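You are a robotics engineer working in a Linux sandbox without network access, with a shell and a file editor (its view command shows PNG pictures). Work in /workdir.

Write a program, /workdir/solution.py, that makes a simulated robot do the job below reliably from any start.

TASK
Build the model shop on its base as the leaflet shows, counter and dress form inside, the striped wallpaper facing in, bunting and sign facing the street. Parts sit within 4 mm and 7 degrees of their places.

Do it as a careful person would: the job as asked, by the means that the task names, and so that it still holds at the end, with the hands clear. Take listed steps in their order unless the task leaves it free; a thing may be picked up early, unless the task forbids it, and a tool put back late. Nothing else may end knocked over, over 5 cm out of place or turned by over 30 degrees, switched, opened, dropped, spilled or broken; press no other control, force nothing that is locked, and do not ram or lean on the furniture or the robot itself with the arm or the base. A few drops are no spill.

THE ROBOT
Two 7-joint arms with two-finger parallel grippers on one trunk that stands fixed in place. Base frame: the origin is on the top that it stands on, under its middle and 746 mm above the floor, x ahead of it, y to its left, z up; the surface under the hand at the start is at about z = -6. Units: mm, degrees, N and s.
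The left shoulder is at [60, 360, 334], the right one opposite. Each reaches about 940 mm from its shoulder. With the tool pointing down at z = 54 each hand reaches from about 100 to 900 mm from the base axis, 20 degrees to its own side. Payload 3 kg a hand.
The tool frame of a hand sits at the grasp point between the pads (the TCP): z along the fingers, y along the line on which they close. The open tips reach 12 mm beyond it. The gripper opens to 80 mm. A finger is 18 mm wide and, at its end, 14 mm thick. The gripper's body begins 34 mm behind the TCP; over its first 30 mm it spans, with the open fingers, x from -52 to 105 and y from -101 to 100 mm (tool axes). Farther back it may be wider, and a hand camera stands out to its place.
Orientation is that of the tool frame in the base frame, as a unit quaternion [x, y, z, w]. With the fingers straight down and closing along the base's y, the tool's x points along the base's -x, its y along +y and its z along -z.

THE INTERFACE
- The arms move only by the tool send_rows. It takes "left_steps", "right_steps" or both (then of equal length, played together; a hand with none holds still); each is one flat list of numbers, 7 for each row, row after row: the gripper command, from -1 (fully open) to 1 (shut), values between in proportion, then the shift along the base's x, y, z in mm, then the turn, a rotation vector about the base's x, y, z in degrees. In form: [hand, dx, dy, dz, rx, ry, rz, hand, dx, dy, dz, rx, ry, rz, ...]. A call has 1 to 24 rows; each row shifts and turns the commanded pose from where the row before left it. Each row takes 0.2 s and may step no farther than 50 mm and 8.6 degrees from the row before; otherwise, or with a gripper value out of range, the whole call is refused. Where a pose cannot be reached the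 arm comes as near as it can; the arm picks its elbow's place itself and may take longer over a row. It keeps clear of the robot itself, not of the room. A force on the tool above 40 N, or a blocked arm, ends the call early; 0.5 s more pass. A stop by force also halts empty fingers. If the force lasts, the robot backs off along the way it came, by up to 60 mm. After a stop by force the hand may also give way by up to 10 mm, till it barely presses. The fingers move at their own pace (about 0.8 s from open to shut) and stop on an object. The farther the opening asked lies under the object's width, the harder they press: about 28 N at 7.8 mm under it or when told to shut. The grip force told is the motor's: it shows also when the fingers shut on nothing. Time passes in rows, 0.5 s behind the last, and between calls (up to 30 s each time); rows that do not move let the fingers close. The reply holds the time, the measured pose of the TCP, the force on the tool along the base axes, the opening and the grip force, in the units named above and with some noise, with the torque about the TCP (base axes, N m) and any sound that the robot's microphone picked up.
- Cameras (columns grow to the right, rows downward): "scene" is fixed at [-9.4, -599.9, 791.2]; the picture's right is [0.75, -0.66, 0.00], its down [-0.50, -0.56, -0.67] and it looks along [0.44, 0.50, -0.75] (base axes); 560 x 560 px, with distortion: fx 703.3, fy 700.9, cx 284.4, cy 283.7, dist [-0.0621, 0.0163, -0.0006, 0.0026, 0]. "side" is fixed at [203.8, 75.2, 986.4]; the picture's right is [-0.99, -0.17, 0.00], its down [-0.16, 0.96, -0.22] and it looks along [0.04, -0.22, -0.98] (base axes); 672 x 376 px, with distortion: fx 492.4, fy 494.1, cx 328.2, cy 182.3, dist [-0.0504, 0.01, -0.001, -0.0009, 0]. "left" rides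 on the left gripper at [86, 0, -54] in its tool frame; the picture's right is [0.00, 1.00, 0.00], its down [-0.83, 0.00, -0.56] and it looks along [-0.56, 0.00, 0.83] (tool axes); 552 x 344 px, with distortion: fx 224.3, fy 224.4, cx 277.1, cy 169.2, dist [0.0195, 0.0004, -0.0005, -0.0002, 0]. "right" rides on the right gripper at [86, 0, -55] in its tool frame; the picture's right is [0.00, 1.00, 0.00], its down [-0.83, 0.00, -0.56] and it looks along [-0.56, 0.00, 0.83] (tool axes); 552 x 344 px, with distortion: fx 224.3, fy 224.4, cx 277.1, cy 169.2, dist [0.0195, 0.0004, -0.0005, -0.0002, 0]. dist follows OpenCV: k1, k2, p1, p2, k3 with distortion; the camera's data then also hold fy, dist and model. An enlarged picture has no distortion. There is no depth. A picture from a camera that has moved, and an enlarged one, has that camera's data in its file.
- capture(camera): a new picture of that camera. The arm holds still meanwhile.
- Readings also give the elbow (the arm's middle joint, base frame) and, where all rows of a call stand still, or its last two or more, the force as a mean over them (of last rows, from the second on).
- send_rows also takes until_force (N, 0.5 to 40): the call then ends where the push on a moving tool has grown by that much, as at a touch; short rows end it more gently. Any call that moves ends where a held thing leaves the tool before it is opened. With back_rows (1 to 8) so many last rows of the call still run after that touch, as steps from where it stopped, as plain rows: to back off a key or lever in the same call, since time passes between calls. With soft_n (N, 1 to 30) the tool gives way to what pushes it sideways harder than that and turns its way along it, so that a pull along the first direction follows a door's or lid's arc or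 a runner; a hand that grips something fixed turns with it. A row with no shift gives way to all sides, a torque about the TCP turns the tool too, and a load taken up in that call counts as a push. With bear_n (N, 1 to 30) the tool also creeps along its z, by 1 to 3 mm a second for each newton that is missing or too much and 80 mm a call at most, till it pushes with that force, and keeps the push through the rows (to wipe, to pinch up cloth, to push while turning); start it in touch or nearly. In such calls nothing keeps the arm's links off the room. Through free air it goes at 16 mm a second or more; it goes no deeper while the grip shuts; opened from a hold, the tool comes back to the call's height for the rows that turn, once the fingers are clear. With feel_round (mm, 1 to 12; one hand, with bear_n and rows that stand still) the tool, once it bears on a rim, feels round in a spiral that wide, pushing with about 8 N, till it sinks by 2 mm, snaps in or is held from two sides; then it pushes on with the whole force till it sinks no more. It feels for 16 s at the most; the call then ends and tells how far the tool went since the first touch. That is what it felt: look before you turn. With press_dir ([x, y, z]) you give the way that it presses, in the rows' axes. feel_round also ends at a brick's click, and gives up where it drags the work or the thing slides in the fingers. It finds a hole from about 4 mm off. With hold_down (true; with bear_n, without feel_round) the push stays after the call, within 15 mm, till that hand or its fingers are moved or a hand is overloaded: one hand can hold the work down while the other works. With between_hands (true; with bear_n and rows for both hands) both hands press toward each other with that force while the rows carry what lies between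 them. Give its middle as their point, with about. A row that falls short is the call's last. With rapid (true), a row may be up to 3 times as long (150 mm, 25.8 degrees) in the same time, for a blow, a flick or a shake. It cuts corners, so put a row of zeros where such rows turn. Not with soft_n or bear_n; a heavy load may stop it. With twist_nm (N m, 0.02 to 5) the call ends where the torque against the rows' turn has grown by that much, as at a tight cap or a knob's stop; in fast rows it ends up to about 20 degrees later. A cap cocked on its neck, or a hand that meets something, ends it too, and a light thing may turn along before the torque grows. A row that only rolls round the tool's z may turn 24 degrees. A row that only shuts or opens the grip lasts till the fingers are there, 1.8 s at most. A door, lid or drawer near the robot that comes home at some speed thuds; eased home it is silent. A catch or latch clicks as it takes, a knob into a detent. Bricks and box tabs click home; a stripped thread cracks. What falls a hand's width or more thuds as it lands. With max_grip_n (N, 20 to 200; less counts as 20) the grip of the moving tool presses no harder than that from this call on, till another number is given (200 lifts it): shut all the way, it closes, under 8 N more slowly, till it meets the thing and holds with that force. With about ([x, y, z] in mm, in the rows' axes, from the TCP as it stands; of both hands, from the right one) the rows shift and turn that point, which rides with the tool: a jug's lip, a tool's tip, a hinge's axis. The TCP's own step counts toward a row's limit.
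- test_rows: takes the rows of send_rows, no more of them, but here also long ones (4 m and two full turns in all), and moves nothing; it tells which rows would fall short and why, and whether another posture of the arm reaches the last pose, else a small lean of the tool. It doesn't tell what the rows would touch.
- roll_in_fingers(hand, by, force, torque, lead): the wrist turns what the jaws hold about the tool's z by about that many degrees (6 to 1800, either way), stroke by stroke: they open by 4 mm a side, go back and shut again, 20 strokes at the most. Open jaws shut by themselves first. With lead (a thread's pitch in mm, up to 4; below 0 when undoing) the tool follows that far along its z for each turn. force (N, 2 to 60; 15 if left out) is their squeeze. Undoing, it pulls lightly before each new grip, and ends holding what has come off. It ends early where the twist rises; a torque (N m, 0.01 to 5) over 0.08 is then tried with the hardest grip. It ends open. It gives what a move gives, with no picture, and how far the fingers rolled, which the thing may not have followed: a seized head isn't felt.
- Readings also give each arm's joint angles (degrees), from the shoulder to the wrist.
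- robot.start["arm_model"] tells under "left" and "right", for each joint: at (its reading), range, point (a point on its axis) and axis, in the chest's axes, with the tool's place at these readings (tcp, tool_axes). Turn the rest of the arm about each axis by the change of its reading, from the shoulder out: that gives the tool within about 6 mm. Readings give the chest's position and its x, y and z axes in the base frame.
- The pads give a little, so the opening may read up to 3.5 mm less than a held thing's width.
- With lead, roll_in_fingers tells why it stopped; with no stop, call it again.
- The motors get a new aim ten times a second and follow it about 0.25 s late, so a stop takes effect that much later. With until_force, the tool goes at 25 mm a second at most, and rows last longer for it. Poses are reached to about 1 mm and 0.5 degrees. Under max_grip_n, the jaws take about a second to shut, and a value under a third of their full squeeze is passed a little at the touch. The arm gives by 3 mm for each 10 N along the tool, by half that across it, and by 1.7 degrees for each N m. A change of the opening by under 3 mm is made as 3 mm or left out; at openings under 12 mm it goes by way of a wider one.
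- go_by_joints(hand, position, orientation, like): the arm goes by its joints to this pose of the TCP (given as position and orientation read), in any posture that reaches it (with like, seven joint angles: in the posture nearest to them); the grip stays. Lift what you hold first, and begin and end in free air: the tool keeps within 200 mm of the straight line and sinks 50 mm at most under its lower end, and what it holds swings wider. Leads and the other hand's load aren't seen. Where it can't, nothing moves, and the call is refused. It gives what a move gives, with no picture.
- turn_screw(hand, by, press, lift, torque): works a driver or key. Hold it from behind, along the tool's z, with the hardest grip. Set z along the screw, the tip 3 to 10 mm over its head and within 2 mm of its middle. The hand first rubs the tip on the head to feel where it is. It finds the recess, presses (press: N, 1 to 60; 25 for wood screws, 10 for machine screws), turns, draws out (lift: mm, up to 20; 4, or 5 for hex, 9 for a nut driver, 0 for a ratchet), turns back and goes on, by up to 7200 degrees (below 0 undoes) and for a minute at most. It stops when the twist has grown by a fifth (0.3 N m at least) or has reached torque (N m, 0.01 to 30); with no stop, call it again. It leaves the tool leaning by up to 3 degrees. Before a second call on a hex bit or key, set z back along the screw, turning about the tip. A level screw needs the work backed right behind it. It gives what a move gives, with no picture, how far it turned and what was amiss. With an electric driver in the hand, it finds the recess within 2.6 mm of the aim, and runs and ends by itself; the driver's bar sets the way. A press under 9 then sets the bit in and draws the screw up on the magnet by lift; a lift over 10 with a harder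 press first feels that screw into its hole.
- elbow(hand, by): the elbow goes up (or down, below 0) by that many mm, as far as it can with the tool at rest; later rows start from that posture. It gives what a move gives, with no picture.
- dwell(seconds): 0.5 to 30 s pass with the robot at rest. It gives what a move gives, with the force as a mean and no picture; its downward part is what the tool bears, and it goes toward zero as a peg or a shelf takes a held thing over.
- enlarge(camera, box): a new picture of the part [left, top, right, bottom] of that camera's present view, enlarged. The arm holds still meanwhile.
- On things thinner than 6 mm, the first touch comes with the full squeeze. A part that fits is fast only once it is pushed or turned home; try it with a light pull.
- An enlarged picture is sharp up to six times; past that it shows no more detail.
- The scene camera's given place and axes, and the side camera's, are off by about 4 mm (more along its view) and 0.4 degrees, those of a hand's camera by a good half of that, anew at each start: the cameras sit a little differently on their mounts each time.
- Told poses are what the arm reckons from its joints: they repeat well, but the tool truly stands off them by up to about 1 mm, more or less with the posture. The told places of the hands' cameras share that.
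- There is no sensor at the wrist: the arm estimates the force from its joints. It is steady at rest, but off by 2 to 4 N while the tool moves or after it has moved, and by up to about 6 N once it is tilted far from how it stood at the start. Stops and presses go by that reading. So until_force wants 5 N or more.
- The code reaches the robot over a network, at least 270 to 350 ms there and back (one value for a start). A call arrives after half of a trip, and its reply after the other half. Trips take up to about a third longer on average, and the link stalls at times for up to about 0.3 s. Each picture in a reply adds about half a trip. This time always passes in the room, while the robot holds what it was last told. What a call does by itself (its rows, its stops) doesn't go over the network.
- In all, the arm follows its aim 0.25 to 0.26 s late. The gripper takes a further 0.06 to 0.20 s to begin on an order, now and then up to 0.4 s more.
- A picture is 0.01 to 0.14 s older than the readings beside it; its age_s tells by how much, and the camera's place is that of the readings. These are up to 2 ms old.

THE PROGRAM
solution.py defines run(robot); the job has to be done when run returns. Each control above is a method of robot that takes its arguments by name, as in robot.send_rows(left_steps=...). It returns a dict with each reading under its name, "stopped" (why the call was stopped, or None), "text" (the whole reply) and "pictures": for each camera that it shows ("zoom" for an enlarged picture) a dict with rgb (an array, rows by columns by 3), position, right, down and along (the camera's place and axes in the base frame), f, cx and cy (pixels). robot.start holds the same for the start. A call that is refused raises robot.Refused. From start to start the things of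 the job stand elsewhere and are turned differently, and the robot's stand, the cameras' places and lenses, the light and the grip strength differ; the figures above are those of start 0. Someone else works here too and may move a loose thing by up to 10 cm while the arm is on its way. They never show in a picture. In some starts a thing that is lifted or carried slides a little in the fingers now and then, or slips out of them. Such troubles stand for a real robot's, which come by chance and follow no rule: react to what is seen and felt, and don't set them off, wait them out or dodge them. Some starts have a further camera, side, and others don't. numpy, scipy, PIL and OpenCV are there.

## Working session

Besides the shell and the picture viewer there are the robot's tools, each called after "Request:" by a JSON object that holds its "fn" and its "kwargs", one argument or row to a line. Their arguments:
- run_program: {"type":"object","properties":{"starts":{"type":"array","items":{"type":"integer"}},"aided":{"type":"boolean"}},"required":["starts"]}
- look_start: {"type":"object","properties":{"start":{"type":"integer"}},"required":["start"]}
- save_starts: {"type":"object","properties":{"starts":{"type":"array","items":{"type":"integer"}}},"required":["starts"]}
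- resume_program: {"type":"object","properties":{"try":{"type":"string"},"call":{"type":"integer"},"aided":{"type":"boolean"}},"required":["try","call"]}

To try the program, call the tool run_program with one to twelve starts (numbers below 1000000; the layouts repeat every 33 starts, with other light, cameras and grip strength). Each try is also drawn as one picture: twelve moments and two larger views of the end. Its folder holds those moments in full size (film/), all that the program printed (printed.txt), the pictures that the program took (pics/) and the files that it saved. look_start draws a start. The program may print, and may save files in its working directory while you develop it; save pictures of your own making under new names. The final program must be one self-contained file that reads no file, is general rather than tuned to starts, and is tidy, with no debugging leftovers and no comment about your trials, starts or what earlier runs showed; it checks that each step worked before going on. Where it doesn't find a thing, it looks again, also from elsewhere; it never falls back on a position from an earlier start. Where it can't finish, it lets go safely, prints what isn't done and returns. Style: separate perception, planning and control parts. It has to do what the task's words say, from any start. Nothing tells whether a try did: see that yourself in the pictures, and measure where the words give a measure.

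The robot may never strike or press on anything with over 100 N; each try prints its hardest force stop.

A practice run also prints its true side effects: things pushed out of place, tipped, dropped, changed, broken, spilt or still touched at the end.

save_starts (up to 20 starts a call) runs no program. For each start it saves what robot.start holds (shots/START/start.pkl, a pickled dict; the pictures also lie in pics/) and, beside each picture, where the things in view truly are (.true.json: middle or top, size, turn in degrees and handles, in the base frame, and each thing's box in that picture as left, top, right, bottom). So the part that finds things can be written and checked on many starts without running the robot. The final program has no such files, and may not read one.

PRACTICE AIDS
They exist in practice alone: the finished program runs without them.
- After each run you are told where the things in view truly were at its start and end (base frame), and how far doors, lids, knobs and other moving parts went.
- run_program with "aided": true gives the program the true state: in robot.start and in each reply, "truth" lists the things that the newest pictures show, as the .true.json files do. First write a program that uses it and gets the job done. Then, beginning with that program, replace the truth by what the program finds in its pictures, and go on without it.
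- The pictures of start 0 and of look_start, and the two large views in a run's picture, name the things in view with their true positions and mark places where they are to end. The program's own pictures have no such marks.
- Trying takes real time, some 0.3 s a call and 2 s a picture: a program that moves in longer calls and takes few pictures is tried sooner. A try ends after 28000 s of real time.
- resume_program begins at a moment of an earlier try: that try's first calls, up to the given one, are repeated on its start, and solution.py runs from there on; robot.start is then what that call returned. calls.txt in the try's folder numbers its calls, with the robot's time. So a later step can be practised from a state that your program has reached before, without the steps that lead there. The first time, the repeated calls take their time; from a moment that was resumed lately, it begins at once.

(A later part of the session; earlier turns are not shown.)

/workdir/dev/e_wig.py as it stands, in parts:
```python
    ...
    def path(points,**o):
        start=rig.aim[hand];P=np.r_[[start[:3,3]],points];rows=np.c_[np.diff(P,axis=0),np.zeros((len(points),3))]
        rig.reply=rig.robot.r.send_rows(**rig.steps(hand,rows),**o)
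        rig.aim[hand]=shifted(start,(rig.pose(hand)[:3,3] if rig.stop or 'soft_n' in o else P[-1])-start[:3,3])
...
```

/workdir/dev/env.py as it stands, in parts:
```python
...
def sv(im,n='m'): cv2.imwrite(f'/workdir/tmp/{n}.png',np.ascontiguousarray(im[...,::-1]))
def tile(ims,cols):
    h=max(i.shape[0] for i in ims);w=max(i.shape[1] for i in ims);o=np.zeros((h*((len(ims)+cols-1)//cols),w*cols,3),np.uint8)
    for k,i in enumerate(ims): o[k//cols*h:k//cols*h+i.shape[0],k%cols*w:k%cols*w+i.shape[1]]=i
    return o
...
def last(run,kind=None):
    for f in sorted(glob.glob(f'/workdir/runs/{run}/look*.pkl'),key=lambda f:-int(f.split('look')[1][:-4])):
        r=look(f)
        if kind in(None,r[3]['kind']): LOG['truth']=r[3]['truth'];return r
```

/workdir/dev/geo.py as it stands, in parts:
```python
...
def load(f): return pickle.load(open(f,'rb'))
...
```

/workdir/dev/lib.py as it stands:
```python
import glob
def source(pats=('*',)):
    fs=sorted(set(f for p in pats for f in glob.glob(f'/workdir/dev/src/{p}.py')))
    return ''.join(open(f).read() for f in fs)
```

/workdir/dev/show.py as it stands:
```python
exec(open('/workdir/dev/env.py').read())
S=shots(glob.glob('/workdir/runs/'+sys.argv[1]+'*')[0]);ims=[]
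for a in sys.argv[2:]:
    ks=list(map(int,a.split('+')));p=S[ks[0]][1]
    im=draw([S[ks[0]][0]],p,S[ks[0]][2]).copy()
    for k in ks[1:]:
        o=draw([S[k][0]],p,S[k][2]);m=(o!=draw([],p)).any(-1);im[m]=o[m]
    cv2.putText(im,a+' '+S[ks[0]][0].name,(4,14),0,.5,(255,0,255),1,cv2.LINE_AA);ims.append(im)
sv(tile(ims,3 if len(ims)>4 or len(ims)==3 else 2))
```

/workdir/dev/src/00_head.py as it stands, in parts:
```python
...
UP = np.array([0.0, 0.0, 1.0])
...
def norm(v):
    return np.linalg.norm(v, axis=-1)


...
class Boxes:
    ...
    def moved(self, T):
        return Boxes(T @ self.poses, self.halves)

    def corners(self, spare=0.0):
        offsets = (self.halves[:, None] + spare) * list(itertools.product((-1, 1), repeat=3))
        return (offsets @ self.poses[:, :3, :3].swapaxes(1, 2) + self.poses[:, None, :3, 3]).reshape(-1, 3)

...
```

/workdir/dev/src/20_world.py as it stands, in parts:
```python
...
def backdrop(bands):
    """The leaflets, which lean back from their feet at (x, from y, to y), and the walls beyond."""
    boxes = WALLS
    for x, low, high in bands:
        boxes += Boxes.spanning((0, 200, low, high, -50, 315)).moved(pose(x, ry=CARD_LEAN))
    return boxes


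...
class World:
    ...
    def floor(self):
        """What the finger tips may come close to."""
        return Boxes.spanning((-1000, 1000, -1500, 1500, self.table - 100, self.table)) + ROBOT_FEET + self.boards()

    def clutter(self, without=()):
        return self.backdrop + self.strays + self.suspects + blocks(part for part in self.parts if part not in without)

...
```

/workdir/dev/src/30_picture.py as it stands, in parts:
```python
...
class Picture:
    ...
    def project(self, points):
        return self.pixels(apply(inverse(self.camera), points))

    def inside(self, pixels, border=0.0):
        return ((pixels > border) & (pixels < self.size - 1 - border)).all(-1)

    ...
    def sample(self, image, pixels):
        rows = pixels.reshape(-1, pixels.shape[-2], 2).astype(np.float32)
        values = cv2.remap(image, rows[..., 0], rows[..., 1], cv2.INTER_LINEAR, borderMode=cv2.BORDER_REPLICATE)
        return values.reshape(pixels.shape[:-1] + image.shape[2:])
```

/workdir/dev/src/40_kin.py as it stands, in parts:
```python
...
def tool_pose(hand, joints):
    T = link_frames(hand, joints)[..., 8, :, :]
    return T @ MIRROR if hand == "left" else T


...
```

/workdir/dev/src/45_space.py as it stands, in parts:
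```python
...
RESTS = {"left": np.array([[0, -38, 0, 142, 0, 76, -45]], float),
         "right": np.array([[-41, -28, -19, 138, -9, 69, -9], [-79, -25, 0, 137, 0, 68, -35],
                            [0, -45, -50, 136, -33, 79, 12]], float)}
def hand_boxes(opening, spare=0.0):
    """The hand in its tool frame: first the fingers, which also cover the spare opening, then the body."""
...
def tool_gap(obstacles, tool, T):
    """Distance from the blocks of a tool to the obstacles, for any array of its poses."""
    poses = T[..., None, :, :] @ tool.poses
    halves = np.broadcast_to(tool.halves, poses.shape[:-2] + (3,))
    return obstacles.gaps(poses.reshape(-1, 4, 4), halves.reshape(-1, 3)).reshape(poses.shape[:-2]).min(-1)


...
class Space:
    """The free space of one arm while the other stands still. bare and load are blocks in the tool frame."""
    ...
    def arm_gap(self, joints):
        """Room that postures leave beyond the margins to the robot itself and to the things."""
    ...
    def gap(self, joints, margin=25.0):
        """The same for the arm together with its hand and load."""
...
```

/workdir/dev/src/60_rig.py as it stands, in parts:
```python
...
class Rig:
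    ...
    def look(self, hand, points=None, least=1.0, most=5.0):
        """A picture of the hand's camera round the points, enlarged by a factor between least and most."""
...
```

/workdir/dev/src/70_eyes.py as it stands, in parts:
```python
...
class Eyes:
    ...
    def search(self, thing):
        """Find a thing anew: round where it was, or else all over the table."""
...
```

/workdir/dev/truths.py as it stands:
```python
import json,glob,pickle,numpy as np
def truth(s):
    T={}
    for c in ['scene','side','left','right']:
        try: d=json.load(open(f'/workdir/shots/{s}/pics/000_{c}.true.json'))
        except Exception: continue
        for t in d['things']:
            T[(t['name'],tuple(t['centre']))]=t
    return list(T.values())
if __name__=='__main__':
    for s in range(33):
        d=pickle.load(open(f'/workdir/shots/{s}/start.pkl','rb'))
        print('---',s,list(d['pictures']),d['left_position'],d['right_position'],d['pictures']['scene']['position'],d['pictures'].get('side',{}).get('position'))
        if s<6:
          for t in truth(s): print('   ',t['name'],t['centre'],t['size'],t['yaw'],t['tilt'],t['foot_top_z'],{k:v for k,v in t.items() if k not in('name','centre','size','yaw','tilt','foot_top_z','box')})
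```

```bash
cd /workdir; python3 dev/lg.py '044*' | cut -c1-330
```

```text
# 044_start106
 CAL (1,6,-3 t0) <right camera does not show base clearly> CAL (2,2,-3 t0) c4 E:left 0.99 t0 c5 E:midd 0.95 t0
484 stand left 1.1 L0.0: ^508 DROP517 <stand LOST> w9 c10 E:stan 0.96 t89
575 rescue stand left 3.1 14.3 [ 0. 7. -2.]: ^596
600 handover stand right 5.0: S <stand has slid in fingers>
623 handover stand right 3.2: S
699 dress form left 3 L12 to stand: ^726 REF REF REF REF DROP744 <dress form LOST> w11 c12 E:dres 0.52 t172 (60,149,5 t63) c13 E:dres 0.55 t162 (57,149,6 t63) c14 E:dres 0.16 t4 (-2,510,-38 t63) a15 c16 E:dres 0.18 t2 (-2,509,-38 t63) <dress form LOST> w17 c18 E:dres 0.53 t160 (57,149,6 t63) c19 E:dres 0.55 t160 (57,149,6 t63) c
1270 rescue dress form right 2.1 20.7 [ 0. 1. -6.]: [039_dre 0.31/104 (57,148,1 t63)] <dress form LOST> w27 c28 E:dres 0.47 t159 (57,149,7 t63) c29 E:dres 0.53 t158 (57,147,8 t63) c30 E:dres 0.52 t156 (56,149,6 t63) c31 E:dres 0.49 t154 (57,148,6 t63) a32 c33 E:dres 0.54 t160 (57,149,6 t63) c34 E:dres 0.50 t161 (57,149,6 t63) c3
2622 rescue dress form right 8.6 20.7 [ 0. 11. -7.]: [040_dre 1.00/0 (57,148,5 t63)] [041_dre 0.28/110 (56,150,5 t63)] <dress form LOST> w67 c68 E:dres 0.49 t158 (58,149,6 t63) c69 E:dres 0.52 t143 (57,153,7 t63) c70 E:dres 1.08 t64
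2748 rescue dress form left 19.6 20.7 [0. 8. 1.]: <dress form LOST> w71 c72 E:dres 1.07 t64
2930 slide dress form [-27.7 21.4] 0.0: REF REF REF REF <there is no free way for left arm>
# 044_start107
 CAL (-3,4,1 t0) c3 E:left 0.95 t0 S:stan 0.70/0.41 c4 E:stan 0.85 t0 c5 E:stan 0.59 t174 (-80,140,-15 t0) {256go_by_joints ['stops so far: 1, the hardest at 184 N', 'stopped (right hand): the force on the tool passed its} c6 E:stan 0.45 t89 (-151,584,18 t0) c7 E:stan 0.46 t130 (-192,-369,14 t0)
690 window left 1.7 L0.0: ^705 [061_win 0.56/65 (-2,1,-10 t3)] <blocked at 19.68> <window does not go home> S
1202 middle pot left 4.8 L30.0: ^1220 S p8 p0 [180_mid 0.29/32]
# 044_start108
 CAL (-0,0,-3 t0) c3 E:left 1.00 t0
986 left pot left 3.2 L30.0: ^1004 p10 p3 p0
1082 middle pot right 6.4 L30.0: ^1104 p9 p8 p-1
# 044_start109
 CAL (2,-5,0 t0) c3 E:left 1.05 t0
889 lamp left 1.7 L12.0: ^908 p10 [145_lam 0.66/122 (-0,-2,-2 t2)] p9 [147_lam 0.68/123 (-0,-3,-1 t3)] p-0
1046 middle pot right 6.4 L30.0: ^1064 [169_mid 0.75/118 (-2,-3,-1 t0)] p0 [174_mid 0.69/86 (-1,-2,-2 t0)]
# 044_start110
832 middle pot left 6 L30.0: ^857 DROP869 <middle pot LOST> w5 c6 E:midd 0.93 t83
930 rescue middle pot left 3 19.3 [ 0. 7. -1.]: ^959
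963 handover middle pot right 9.1:
# 044_start111
```

```bash
cd /workdir && grep -B6 -A6 -m1 "184 N" runs/044_start107/log.txt | cut -c1-420; grep -n "" runs/044_start107/calls.txt | awk '{ if ($0 ~ / 2[45][0-9]\.[0-9]/) print }' | cut -c1-330 | grep -v enlarge | head -12; echo; grep -B4 -A3 -m1 "49 N" runs/044_start110/log.txt | cut -c1-420
```

```text
   174 sighted stand 0.7 0.413 [-0.1 -0.2  0.8] tilt 0
   219   saved 4 close
   219 examined stand 0.849 0.0 [-0.5 -0.9  0.8] tilt 0
   240 GO off 17.337 None [ 13.   1.  11. 147.  -0.  32.  24.] [-4.5, 1.3, 28.1, 146.7, -1.0, 32.1, 24.5]
   244   saved 5 close
   244 examined stand 0.592 173.792 [-80.3 139.8 -15. ] tilt 0 !!! tool [159.  -26.9  15. ]
   256   REPLY go_by_joints ['stops so far: 1, the hardest at 184 N', 'stopped (right hand): the force on the tool passed its limit at 184 N (the readings are from after the stop); the commanded pose is now the measured one']
   256 GO off 30.7 stopped (right hand): the force on the tool passed its limit at 184 N (the readings are from after the stop); the commanded pose is now the measured one [ 30.  16. -45. 104.  12.  65.  96.] [22.6, 4.4, -25.8, 109.8, 10.3, 55.5, 65.3]
   261 GO off 10.502 None [  8.   3. -40. 121.  -2.  33. -23.] [-2.6, 2.8, -29.5, 121.2, -2.2, 33.1, -22.9]
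   275   saved 6 close
   275 examined stand 0.451 89.286 [-150.9  584.    18.5] tilt 0 !!! tool [151.  583.9 -20. ]
   294 GO off 10.237 None [ 55.  -1. -31. 116.  16.  47.  56.] [44.5, -0.7, -20.4, 115.5, 16.5, 47.1, 55.8]
   297   saved 7 close
103:103 240.1 s go_by_joints
105:105 243.6 s go_by_joints
107:107 253.7 s go_by_joints
108:108 255.7 s go_by_joints
109:109 257.5 s go_by_joints

   242 GO off 7.529 None [ 17.  -1.  54. 150.   2.  31. -18.] [24.0, -1.0, 46.8, 149.9, 1.3, 30.7, -17.8]
   242   fit 010_stand 0.81/106 [-0.97 -0.28  0.34  0.02 -0.01 -0.  ] true-est [-0.2  0.2 -0.4] tilt 0
   245   fit 011_stand 0.79/208 [-0.03 -0.05  0.49  0.02 -0.06 -0.  ] true-est [-0.2  0.3 -0.6] tilt 0
   248   fit 012_stand 0.74/202 [-0.17 -0.18  0.78  0.03 -0.04 -0.  ] true-est [-0.   0.4 -0.9] tilt 0
   251   REPLY send_rows ['stops so far: 1, the hardest at 49 N', 'stopped in row 1 (right hand): the force on the tool passed its limit at 49 N (the readings are from after the stop); the commanded pose is now the measured one']
   251 shut 12.9 14.431 [ 0.6 -2.4  2.3]
   251 lift
   257   fit 013_stand 0.69/92 [ 1.88  0.31 -0.01  0.08  2.02 -0.  ] true-est [-0.8 -2.   0.4] tilt 0
```

```bash
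cd /workdir && cat > tmp/a.py <<'E'
exec(open('/workdir/dev/env.py').read())
q=np.array([22.6, 4.4, -25.8, 109.8, 10.3, 55.5, 65.3]);g=np.array([30.,16,-45,104,12,65,96])
for j in (q,g):
    T=tool_pose('right',j);print(T[:3].round(2));c=hand_boxes(80).moved(T).corners();print(c.min(0),c.max(0))
W,P,t,d=look('runs/044_start107/look05.pkl');print(W.backdrop.poses[4:,:3,3],W.table)
for n in (4,5,6):
    W_,P_,_,_=look(f'runs/044_start107/look0{n}.pkl');print(n,[p.tool[:3,3].round() for p in P_])
for r in RESTS['left']:
    S=Space('right',W.clutter()+W.floor(),r,hand_boxes(80));print(S.gap(np.array([q,g])),S.arm_gap(np.array([q,g])),tool_pose('left',r)[:3,3])
W2,P2,_,_=last('044_start107','survey');print(tool_gap(W2.backdrop,hand_boxes(80),tool_pose('right',q)),tool_gap(W.backdrop,hand_boxes(80),tool_pose('right',q)))
print([t for t in d['truth'] if 'leaflet' in t['name']])
print(P[-1].robot.poses[-17:-9,:3,3].round())
E
python3 tmp/a.py; ls runs/044_start107/film; sed -n 88,112p runs/044_start107/calls.txt | tr '\n' ';'
```

```text
[[  -0.29    0.94    0.2   674.98]
 [   0.96    0.28    0.1  -370.55]
 [   0.04    0.22   -0.97  378.37]]
[ 551.26 -441.6   354.13] [ 767.67 -267.91  536.38]
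[[   0.42    0.91   -0.    662.93]
 [   0.91   -0.42   -0.01 -477.67]
 [  -0.01    0.     -1.    325.91]]
[ 561.66 -539.51  313.48] [ 764.38 -370.37  476.28]
[[623.96   0.    62.07]] -4.763705834868974
4 [array([443.,   7., 160.]), array([392., -43., 160.]), array([444., -92., 160.])]
5 [array([484., -74., 251.]), array([ 473., -178.,  160.]), array([ 484., -282.,  251.])]
6 [array([ 518., -623.,  202.]), array([ 662., -769.,  326.])]
[ 7.33 10.62] [92.96 65.79] [411.01 360.   413.95]
32.32967015909777 32.32967015909777
[{'name': 'shop leaflet', 'centre': [584.0, -224.0, 118.0], 'size': [388.0, 178.0, 245.0], 'yaw': -89.0, 'tilt': 0, 'foot_top_z': [-4.0, 241.0]}]
[[378. 327. 412.]
 [378. 327. 403.]
 [375. 324. 427.]
 [373. 322. 441.]
 [444. 393. 412.]
 [444. 393. 403.]
 [447. 396. 427.]
 [449. 398. 441.]]
00_0s.png
01_64s.png
02_88s.png
03_124s.png
04_227s.png
05_324s.png
06_405s.png
07_556s.png
08_764s.png
09_1007s.png
10_1116s.png
11_1304s.png
88 201.3 s go_by_joints;89 203.8 s go_by_joints;90 205.6 s go_by_joints;91 206.0 s enlarge;92 210.3 s go_by_joints;93 210.7 s enlarge;94 214.8 s go_by_joints;95 218.7 s go_by_joints;96 219.0 s enlarge;97 227.4 s go_by_joints;98 229.8 s go_by_joints;99 232.4 s go_by_joints;100 235.2 s go_by_joints;101 235.5 s enlarge;102 238.0 s go_by_joints;103 240.1 s go_by_joints;104 240.4 s enlarge;105 243.6 s go_by_joints;106 244.0 s enlarge;107 253.7 s go_by_joints;108 255.7 s go_by_joints;109 257.5 s go_by_joints;110 260.6 s go_by_joints;111 262.8 s go_by_joints;112 263.1 s enlarge;
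```

```bash
cd /workdir && cat > tmp/a.py <<'E'
exec(open('/workdir/dev/env.py').read())
ims=[cv2.imread(f'runs/044_start107/film/{n}.png')[...,::-1] for n in ('04_227s',)]
print(sorted(os.listdir('shots'))[:60])
d=pickle.load(open('shots/8/start.pkl','rb'));print(d['pictures'].keys())
for k in ('left','right','side'):
    if k in d['pictures']: ims.append(np.array(d['pictures'][k]['rgb'],np.uint8)[::-1,::-1])
sv(tile(ims,2))
for s in range(33):
    T=truth(s) if os.path.exists(f'shots/{s}') else []
    T=T.values() if isinstance(T,dict) else T
    print(s,[(t['centre'][:2],t['yaw']) for t in T if 'shop leaflet' in t['name']][:1],end='; ')
E
python3 tmp/a.py
```

```text
['0', '1', '10', '11', '12', '13', '14', '15', '16', '17', '18', '19', '2', '20', '21', '22', '23', '24', '25', '26', '27', '28', '29', '3', '30', '31', '32', '4', '5', '6', '7', '8', '9']
dict_keys(['scene', 'right', 'left', 'side'])
0 [([692.0, -119.0], -91.0)]; 1 []; 2 [([618.0, -216.0], -91.0)]; 3 []; 4 []; 5 [([579.0, -205.0], -91.0)]; 6 [([665.0, -269.0], -87.0)]; 7 []; 8 [([584.0, -224.0], -89.0)]; 9 [([711.0, -301.0], -86.0)]; 10 []; 11 []; 12 []; 13 [([669.0, -75.0], -83.0)]; 14 []; 15 [([633.0, -49.0], -96.0)]; 16 []; 17 []; 18 [([677.0, -159.0], -90.0)]; 19 [([627.0, -420.0], -90.0)]; 20 [([688.0, -105.0], -91.0)]; 21 []; 22 [([637.0, -143.0], -86.0)]; 23 []; 24 []; 25 [([675.0, -78.0], -87.0)]; 26 [([641.0, -240.0], -94.0)]; 27 []; 28 []; 29 []; 30 [([697.0, -118.0], -84.0)]; 31 [([658.0, -241.0], -94.0)]; 32 [([647.0, -148.0], -88.0)]; 
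```

View /workdir/tmp/m.png

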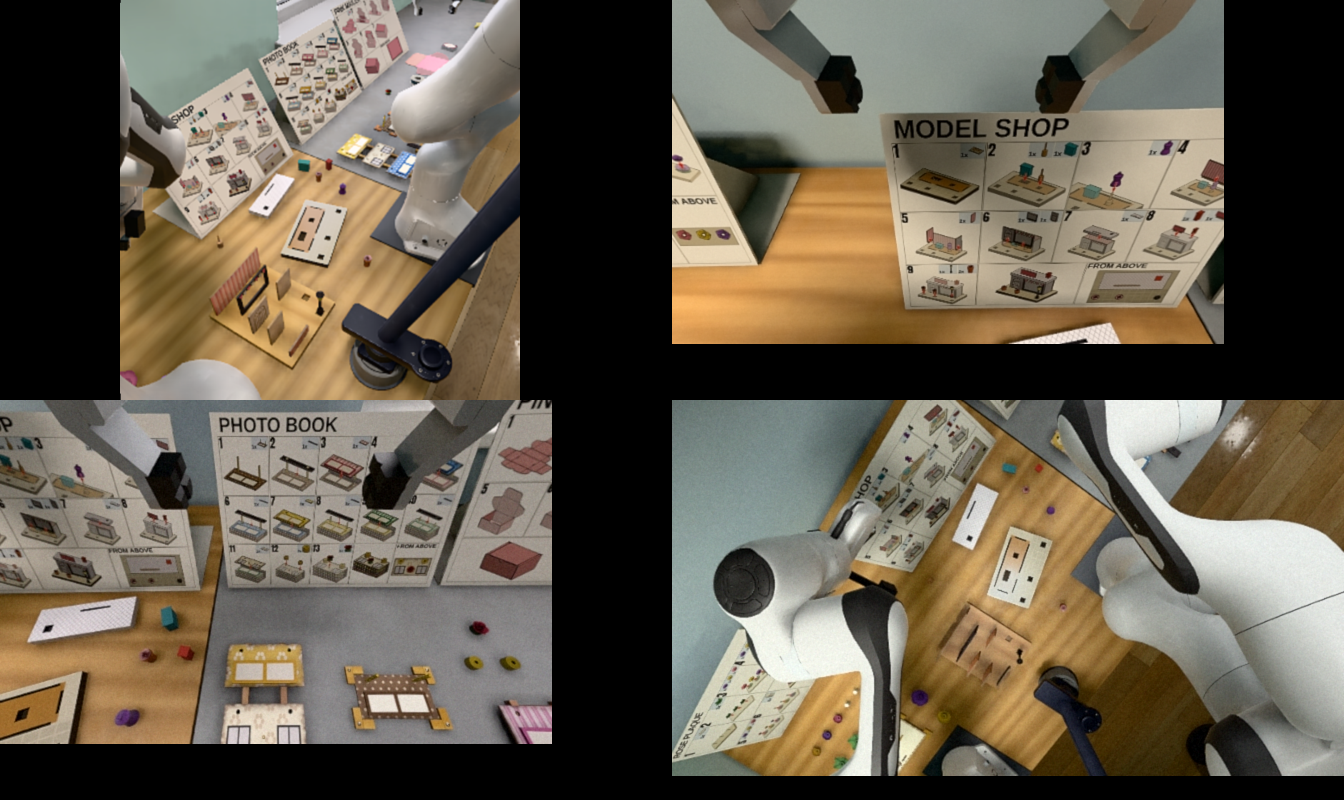

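```bash
cd /workdir && cat > tmp/a.py <<'E'
exec(open('/workdir/dev/env.py').read())
by={}
for r in sorted(glob.glob('runs/0[34]*')):
    for f in sorted(glob.glob(r+'/look0*.pkl')):
        try:
            if pickle.load(open(f,'rb'))['kind']=='survey': by[int(r.split('start')[1])%33]=f
        except Exception: pass
print(len(by));pickle.dump(by,open('tmp/surveys.pkl','wb'))
ims=[];k=4
for n,f in sorted(by.items()):
    W,P,_,d=look(f);p=P[0]
    G=np.moveaxis(np.mgrid[900:-200:-k,850:250:-k,0:1][...,0],0,-1).astype(float)+W.table*UP
    u=p.project(G);im=p.sample(cv2.GaussianBlur(p.rgb,(0,0),1.5),u)*p.inside(u)[...,None];im=np.ascontiguousarray((255*(im/255)**.7).astype(np.uint8))[:210]
    for y in (500,600): cv2.line(im,((850-y)//k,0),((850-y)//k,300),(255,0,0),1)
    for x in (700,800): cv2.line(im,(0,(900-x)//k),(300,(900-x)//k),(255,0,0),1)
    cv2.putText(im,str(n),(2,14),0,.5,(255,0,255),1);ims.append(im)
sv(tile(ims,9))
E
python3 tmp/a.py
```

```text
33
```

View /workdir/tmp/m.png

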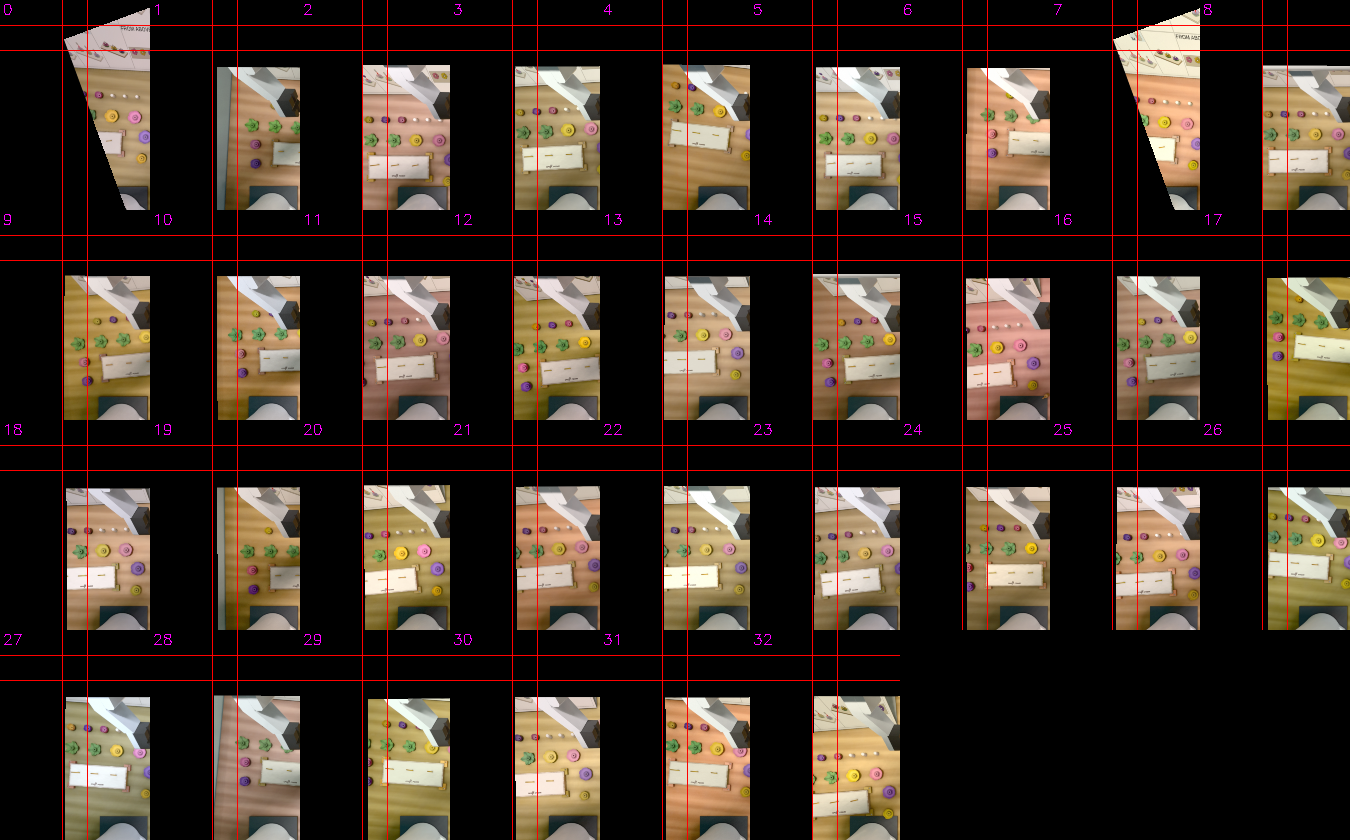

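```bash
cd /workdir && awk '$1>=690 && $1<=750' runs/044_start106/log.txt | cut -c1-400; grep REFUSED runs/044_start106/log.txt | tail -2 | cut -c1-400; awk '$2>=247 && $2<=255' runs/044_start110/calls.txt | tr '\n' ';'; echo; cat runs/04[0-4]*/log.txt runs/039*/log.txt | grep REFUSED | sed 's/.*} //' | sed 's/[0-9]\+/N/g' | sort | uniq -c; grep -c REFUSED runs/04[0-4]*/log.txt runs/039*/log.txt | grep -v ":0"
```

```text
   694   REPLY send_rows ['stopped in row 15 (right hand): the ']
   694 pushed 0 6.0 0.251 [-0.19  0.06]
   699   fit 034_base 1.00/303 [ 0.13  0.32  0.08  0.02 -0.    0.04] true-est [-0.5 -0.5 -0.1] tilt 0
   699   fit 035_stand 0.78/89 [-0.11 -0.06  0.15 -0.78 -0.26  0.  ] true-est [-0.5  0.1 -0.7] tilt 0
   699 confirm stand 0.784
   699 ==== dress form left 3.06 lean 12.0 to stand
   716   fit 036_dress_form 0.76/128 [ 0.66 -0.21  0.78  0.02 -0.02  0.  ] true-est [-0.1  0.5 -0.7] tilt 0
   719   fit 037_dress_form 0.76/262 [-0.05 -0.15  0.44  0.04 -0.07 -0.  ] true-est [-0.   0.7 -0.3] tilt 0
   722   fit 038_dress_form 0.60/270 [ 0.06  0.13  0.05  0.03 -0.05  0.  ] true-est [-0.1  0.6  0.1] tilt 0
   726 shut 16.3 18.705 [2.2 2.3 0.4]
   726 lift
   729 REFUSED go_by_joints {'hand': 'right', 'position': [248.5, -722.3, 380.6], 'like': [-41.0, -28.0, -19.0, 138.0, -9.0, 69.0, -9.0], 'orientation': [0.4, 0.9, 0.0, 0.0]} it found no way there; nothing moved
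   732 REFUSED go_by_joints {'hand': 'right', 'position': [248.5, -722.3, 380.6], 'like': [-41.0, -28.0, -19.0, 138.0, -9.0, 69.0, -9.0], 'orientation': [0.4, 0.9, 0.0, 0.0]} it found no way there; nothing moved
   732 REFUSED go_by_joints {'hand': 'right', 'position': [246.7, -717.0, 396.2], 'like': [-30.7, -32.4, -26.8, 137.5, -15.0, 71.6, -3.6], 'orientation': [0.4, 0.9, -0.0, 0.0]} it found no way there; nothing moved
   732 REFUSED go_by_joints {'hand': 'right', 'position': [246.7, -717.0, 396.2], 'like': [-30.7, -32.4, -26.8, 137.5, -15.0, 71.6, -3.6], 'orientation': [0.4, 0.9, -0.0, 0.0]} it found no way there; nothing moved
   744   REPLY go_by_joints ['heard: thud', 'stopped (left hand): the held thing left the tool; the commanded pose is now the measured one']
   744 GO off 0.893 stopped (left hand): the held thing left the tool; the commanded pose is now the measured one [ 12.  -9.  14. 133.   2.  57. -67.] [12.9, -9.3, 13.6, 133.5, 1.4, 56.5, -66.7]
   745 TROUBLE the dress form is not where it was
  2951 REFUSED go_by_joints {'hand': 'left', 'position': [372.9, 415.8, 156.5], 'like': [-71.2, -80.7, 89.2, 160.1, 65.9, 71.6, 66.0], 'orientation': [0.8, -0.5, -0.2, -0.1]} it found no way there; nothing moved
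  2952 REFUSED go_by_joints {'hand': 'left', 'position': [372.9, 415.8, 156.5], 'like': [-71.2, -80.7, 89.2, 160.1, 65.9, 71.6, 66.0], 'orientation': [0.8, -0.5, -0.2, -0.1]} it found no way there; nothing moved
119 248.2 s send_rows;120 248.5 s enlarge;121 249.8 s send_rows;122 251.1 s send_rows;123 252.8 s send_rows;124 255.0 s send_rows;
     76 it found no way there; nothing moved
runs/040_start67/log.txt:5
runs/040_start71/log.txt:6
runs/040_start73/log.txt:4
runs/040_start82/log.txt:4
runs/040_start86/log.txt:4
runs/041_start66/log.txt:5
runs/041_start68/log.txt:6
runs/041_start83/log.txt:8
runs/041_start85/log.txt:4
runs/042_start70/log.txt:4
runs/044_start106/log.txt:8
runs/044_start108/log.txt:4
runs/044_start109/log.txt:8
runs/044_start111/log.txt:2
runs/039_start28/log.txt:4
```

```bash
cd /workdir && python3 - <<'E'
import glob,re
for f in sorted(glob.glob('runs/04[0-4]*/log.txt')+glob.glob('runs/039*/log.txt')):
    last=None
    for l in open(f):
        if 'REFUSED' in l:
            d=eval(l[l.index('{'):l.index('}')+1]);s=f"{d['hand'][0]} {[round(x) for x in d['position']]} {[round(x) for x in d['like']]}".replace(', ',',')
            if s!=last: print(f[5:-8],l.split()[0],s)
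            last=s
E
```

```text
039_start28 858 r [248,-722,381] [-41,-28,-19,138,-9,69,-9]
039_start28 858 r [196,-749,384] [-60,-26,-10,137,-5,68,-22]
039_start28 858 r [178,-756,384] [-66,-26,-7,137,-3,68,-26]
040_start67 213 r [285,-331,154] [46,-18,-27,166,151,-21,36]
040_start67 536 r [248,-722,381] [-41,-28,-19,138,-9,69,-9]
040_start67 536 r [245,-715,402] [-20,-37,-35,137,-21,74,2]
040_start67 538 r [246,-716,399] [-27,-34,-29,137,-17,72,-2]
040_start67 538 r [246,-716,398] [-28,-34,-29,137,-17,72,-2]
040_start71 813 r [248,-722,381] [-41,-28,-19,138,-9,69,-9]
040_start71 815 r [246,-717,396] [-31,-32,-27,138,-15,72,-4]
040_start71 916 r [356,-125,192] [1,-12,28,153,-137,-8,-83]
040_start71 918 r [227,-175,153] [2,-12,28,162,-144,-23,-72]
040_start73 510 r [248,-722,381] [-41,-28,-19,138,-9,69,-9]
040_start73 512 r [246,-717,396] [-31,-32,-27,138,-15,72,-4]
040_start82 630 r [248,-722,381] [-41,-28,-19,138,-9,69,-9]
040_start86 500 r [248,-722,381] [-41,-28,-19,138,-9,69,-9]
040_start86 500 r [196,-749,384] [-60,-26,-10,138,-5,68,-22]
040_start86 503 r [214,-741,383] [-53,-27,-13,138,-6,69,-18]
041_start66 2181 l [166,-158,250] [17,5,62,128,-6,49,-162]
041_start66 2588 r [150,-104,171] [90,-17,0,166,140,-16,-114]
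041_start68 321 l [240,-256,141] [32,43,49,102,-40,56,-90]
041_start68 321 l [242,-291,144] [30,50,54,97,-47,56,-118]
041_start68 869 r [248,-722,381] [-41,-28,-19,138,-9,69,-9]
041_start68 871 r [247,-717,396] [-31,-32,-27,138,-15,72,-4]
041_start83 1576 r [248,-722,381] [-41,-28,-19,138,-9,69,-9]
041_start83 1578 r [246,-717,396] [-31,-32,-27,137,-15,72,-4]
041_start83 1872 r [248,-722,381] [-41,-28,-19,138,-9,69,-9]
041_start83 1874 r [247,-717,396] [-31,-32,-27,137,-15,72,-4]
041_start85 1801 r [248,-722,381] [-41,-28,-19,138,-9,69,-9]
041_start85 1801 r [195,-748,384] [-61,-27,-9,138,-4,68,-22]
041_start85 1801 r [177,-756,383] [-68,-26,-5,138,-2,68,-27]
042_start70 1790 l [173,-162,231] [32,7,46,128,-7,47,-162]
042_start70 1796 l [177,-147,220] [39,6,39,131,-7,46,-141]
044_start106 729 r [248,-722,381] [-41,-28,-19,138,-9,69,-9]
044_start106 732 r [247,-717,396] [-31,-32,-27,138,-15,72,-4]
044_start106 2947 l [373,416,156] [-71,-81,89,160,66,72,66]
044_start108 470 r [248,-722,381] [-41,-28,-19,138,-9,69,-9]
044_start108 472 r [247,-717,396] [-31,-32,-27,137,-15,72,-4]
044_start109 409 r [248,-722,381] [-41,-28,-19,138,-9,69,-9]
044_start111 936 l [371,-268,239] [8,41,59,109,-41,26,-157]
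044_start111 1028 r [653,-377,378] [-11,-6,14,137,40,2,-179]
```

```bash
cd /workdir && python3 - <<'E'
import glob,re
for f in sorted(glob.glob('runs/0[34]*/log.txt')):
    L=open(f).read().split('\n');cur=''
    for i,l in enumerate(L):
        if '====' in l: cur=l[11:50]
        if 'passed its limit' in l and 'REPLY' in l: print(f[5:-8],l.split()[0],l.split()[2],re.search(r'(in row \d+)?[^,]*limit at (\d+)',l)[2],'|',cur,'|',L[i-1][7:30].strip(),'|',L[i+1][7:45].strip())
E
ls -d runs/0[34]*/log.txt | wc -l; grep -B1 -A0 "==== stand" runs/044_start110/log.txt | tail -1; python3 dev/show.py 044_start110 12 13
```

```text
031_start11 1545 send_rows 49 |  chimney right 3.515 lean 7.201 to roof | END middle pot [ -0.9 - | ==== chimney right 1.544 lean 13.563 t
034_start17 1974 send_rows 64 |  rescue right wall right 3.989 42.96 [  | fit 068_right_wall 0. | TROUBLE the right wall is not where it
034_start17 2790 send_rows 40 |  slide sign [103.92  60.  ] 0.0 | REPLY send_rows ['sto | saved 58 wide
036_start29 557 go_by_joints 47 |  | examined rack 0.11 0.0 | GO off 43.778 stopped (left hand): the
037_start24 3889 send_rows 43 |  slide middle pot [ 75.76 -48.59] 0.0 | fit 265_middle_pot 0. | saved 63 wide
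037_start24 3972 send_rows 40 |  slide middle pot [102.05 -63.13] 0.0 | fit 268_middle_pot 0. | REPLY send_rows ['stops so far: 3, t
037_start24 3993 send_rows 44 |  slide middle pot [102.05 -63.13] 0.0 | REPLY send_rows ['sto | saved 65 wide
042_start69 3297 send_rows 40 |  slide middle pot [ 83.77 -32.9 ] 0.0 | REPLY send_rows ['sto | saved 56 wide
044_start106 2868 send_rows 40 |  slide dress form [-27.23  21.99] 0.0 | fit 046_dress_form 0. | saved 73 wide
044_start107 256 go_by_joints 184 |  | examined stand 0.592 17 | GO off 30.7 stopped (right hand): the
044_start110 251 send_rows 49 |  stand right 1.686 lean 0.0 to base | fit 012_stand 0.74/20 | shut 12.9 14.431 [ 0.6 -2.4  2.3]
60
   236 ==== stand right 1.686 lean 0.0 to base
```

View /workdir/tmp/m.png

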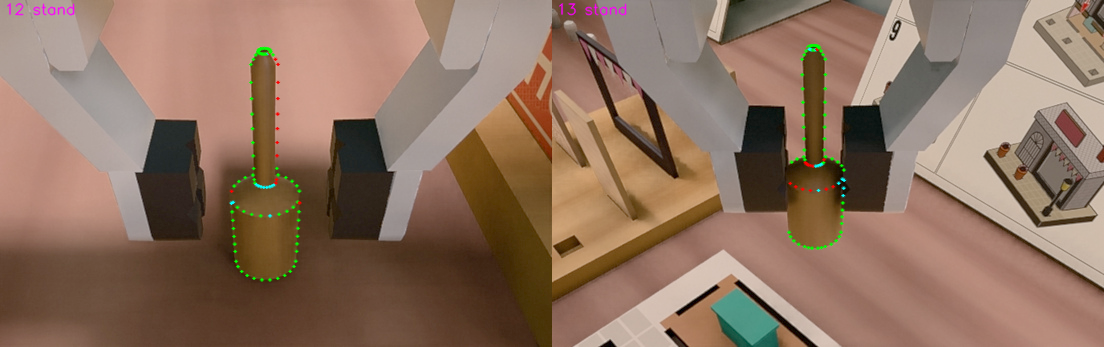

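```bash
cd /workdir && grep -A1 "==== stand" -h runs/04*/log.txt >/dev/null; python3 - <<'E'
import glob,re,collections
import numpy as np
D=collections.defaultdict(list)
for f in sorted(glob.glob('runs/04*/log.txt')+glob.glob('runs/039*/log.txt')):
    cur=''
    for l in open(f):
        w=l.split()
        if '====' in l: cur=w[2]+('pot' if 'pot' in l and w[2]!='rescue' else '')
        if len(w)>2 and w[1]=='shut': D[cur].append([float(x) for x in re.findall(r'-?\d+\.\d*',l[7:])][-3:])
for k,v in D.items(): v=np.linalg.norm(v,axis=1);print(k,len(v),np.percentile(v,[50,90,100]).round(1))
E
grep -A1 "limit at 47" runs/036_start29/log.txt | cut -c150-420 | head -3; grep -B3 -A1 "limit at 64" runs/034_start17/log.txt | cut -c1-200 | head -5
```

```text
counter 30 [2.  3.5 5.5]
slide 18 [1.8 3.4 4.5]
roof 35 [1.9 4.  5.7]
stand 27 [1.7 3.8 4.6]
dress 28 [1.9 3.8 4.3]
long 28 [1.8 2.7 4.2]
left 27 [1.7 2.6 3.1]
right 27 [2.  3.1 3.5]
window 28 [1.9 2.9 3.1]
gate 25 [1.8 3.2 4.4]
chimney 32 [1.8 3.7 4.3]
sign 27 [2.  3.2 3.7]
lamp 23 [1.8 2.9 4.4]
leftpot 31 [2.3 3.6 3.9]
middlepot 30 [2.2 3.6 5. ]
rescue 80 [2.1 3.7 6.9]
handover 34 [2.9 5.2 7. ]
handoverpot 11 [3.6 4.9 5.6]
gs are from after the stop); the commanded pose is now the measured one']
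s now the measured one [ 54.  22.  -4. 136.  15.  35.   3.] [72.3, 20.6, -23.7, 131.6, 22.6, 34.9, 46.3]

  1960   face right wall -1.0 0.175
  1960 ==== rescue right wall right 3.989 42.96 [ 0.  5. 33.]
  1971   fit 068_right_wall 0.94/97 [-0.02  0.04  0.4  -0.    0.    0.  ] true-est [-0.6 -0.5 -0.8] tilt 104
  1974   REPLY send_rows ['stops so far: 1, the hardest at 64 N', 'stopped in row 6 (right hand): the force on the tool passed its limit at 64 N (the readings are from after the stop); the commanded p
  1974 TROUBLE the right wall is not where it was
```

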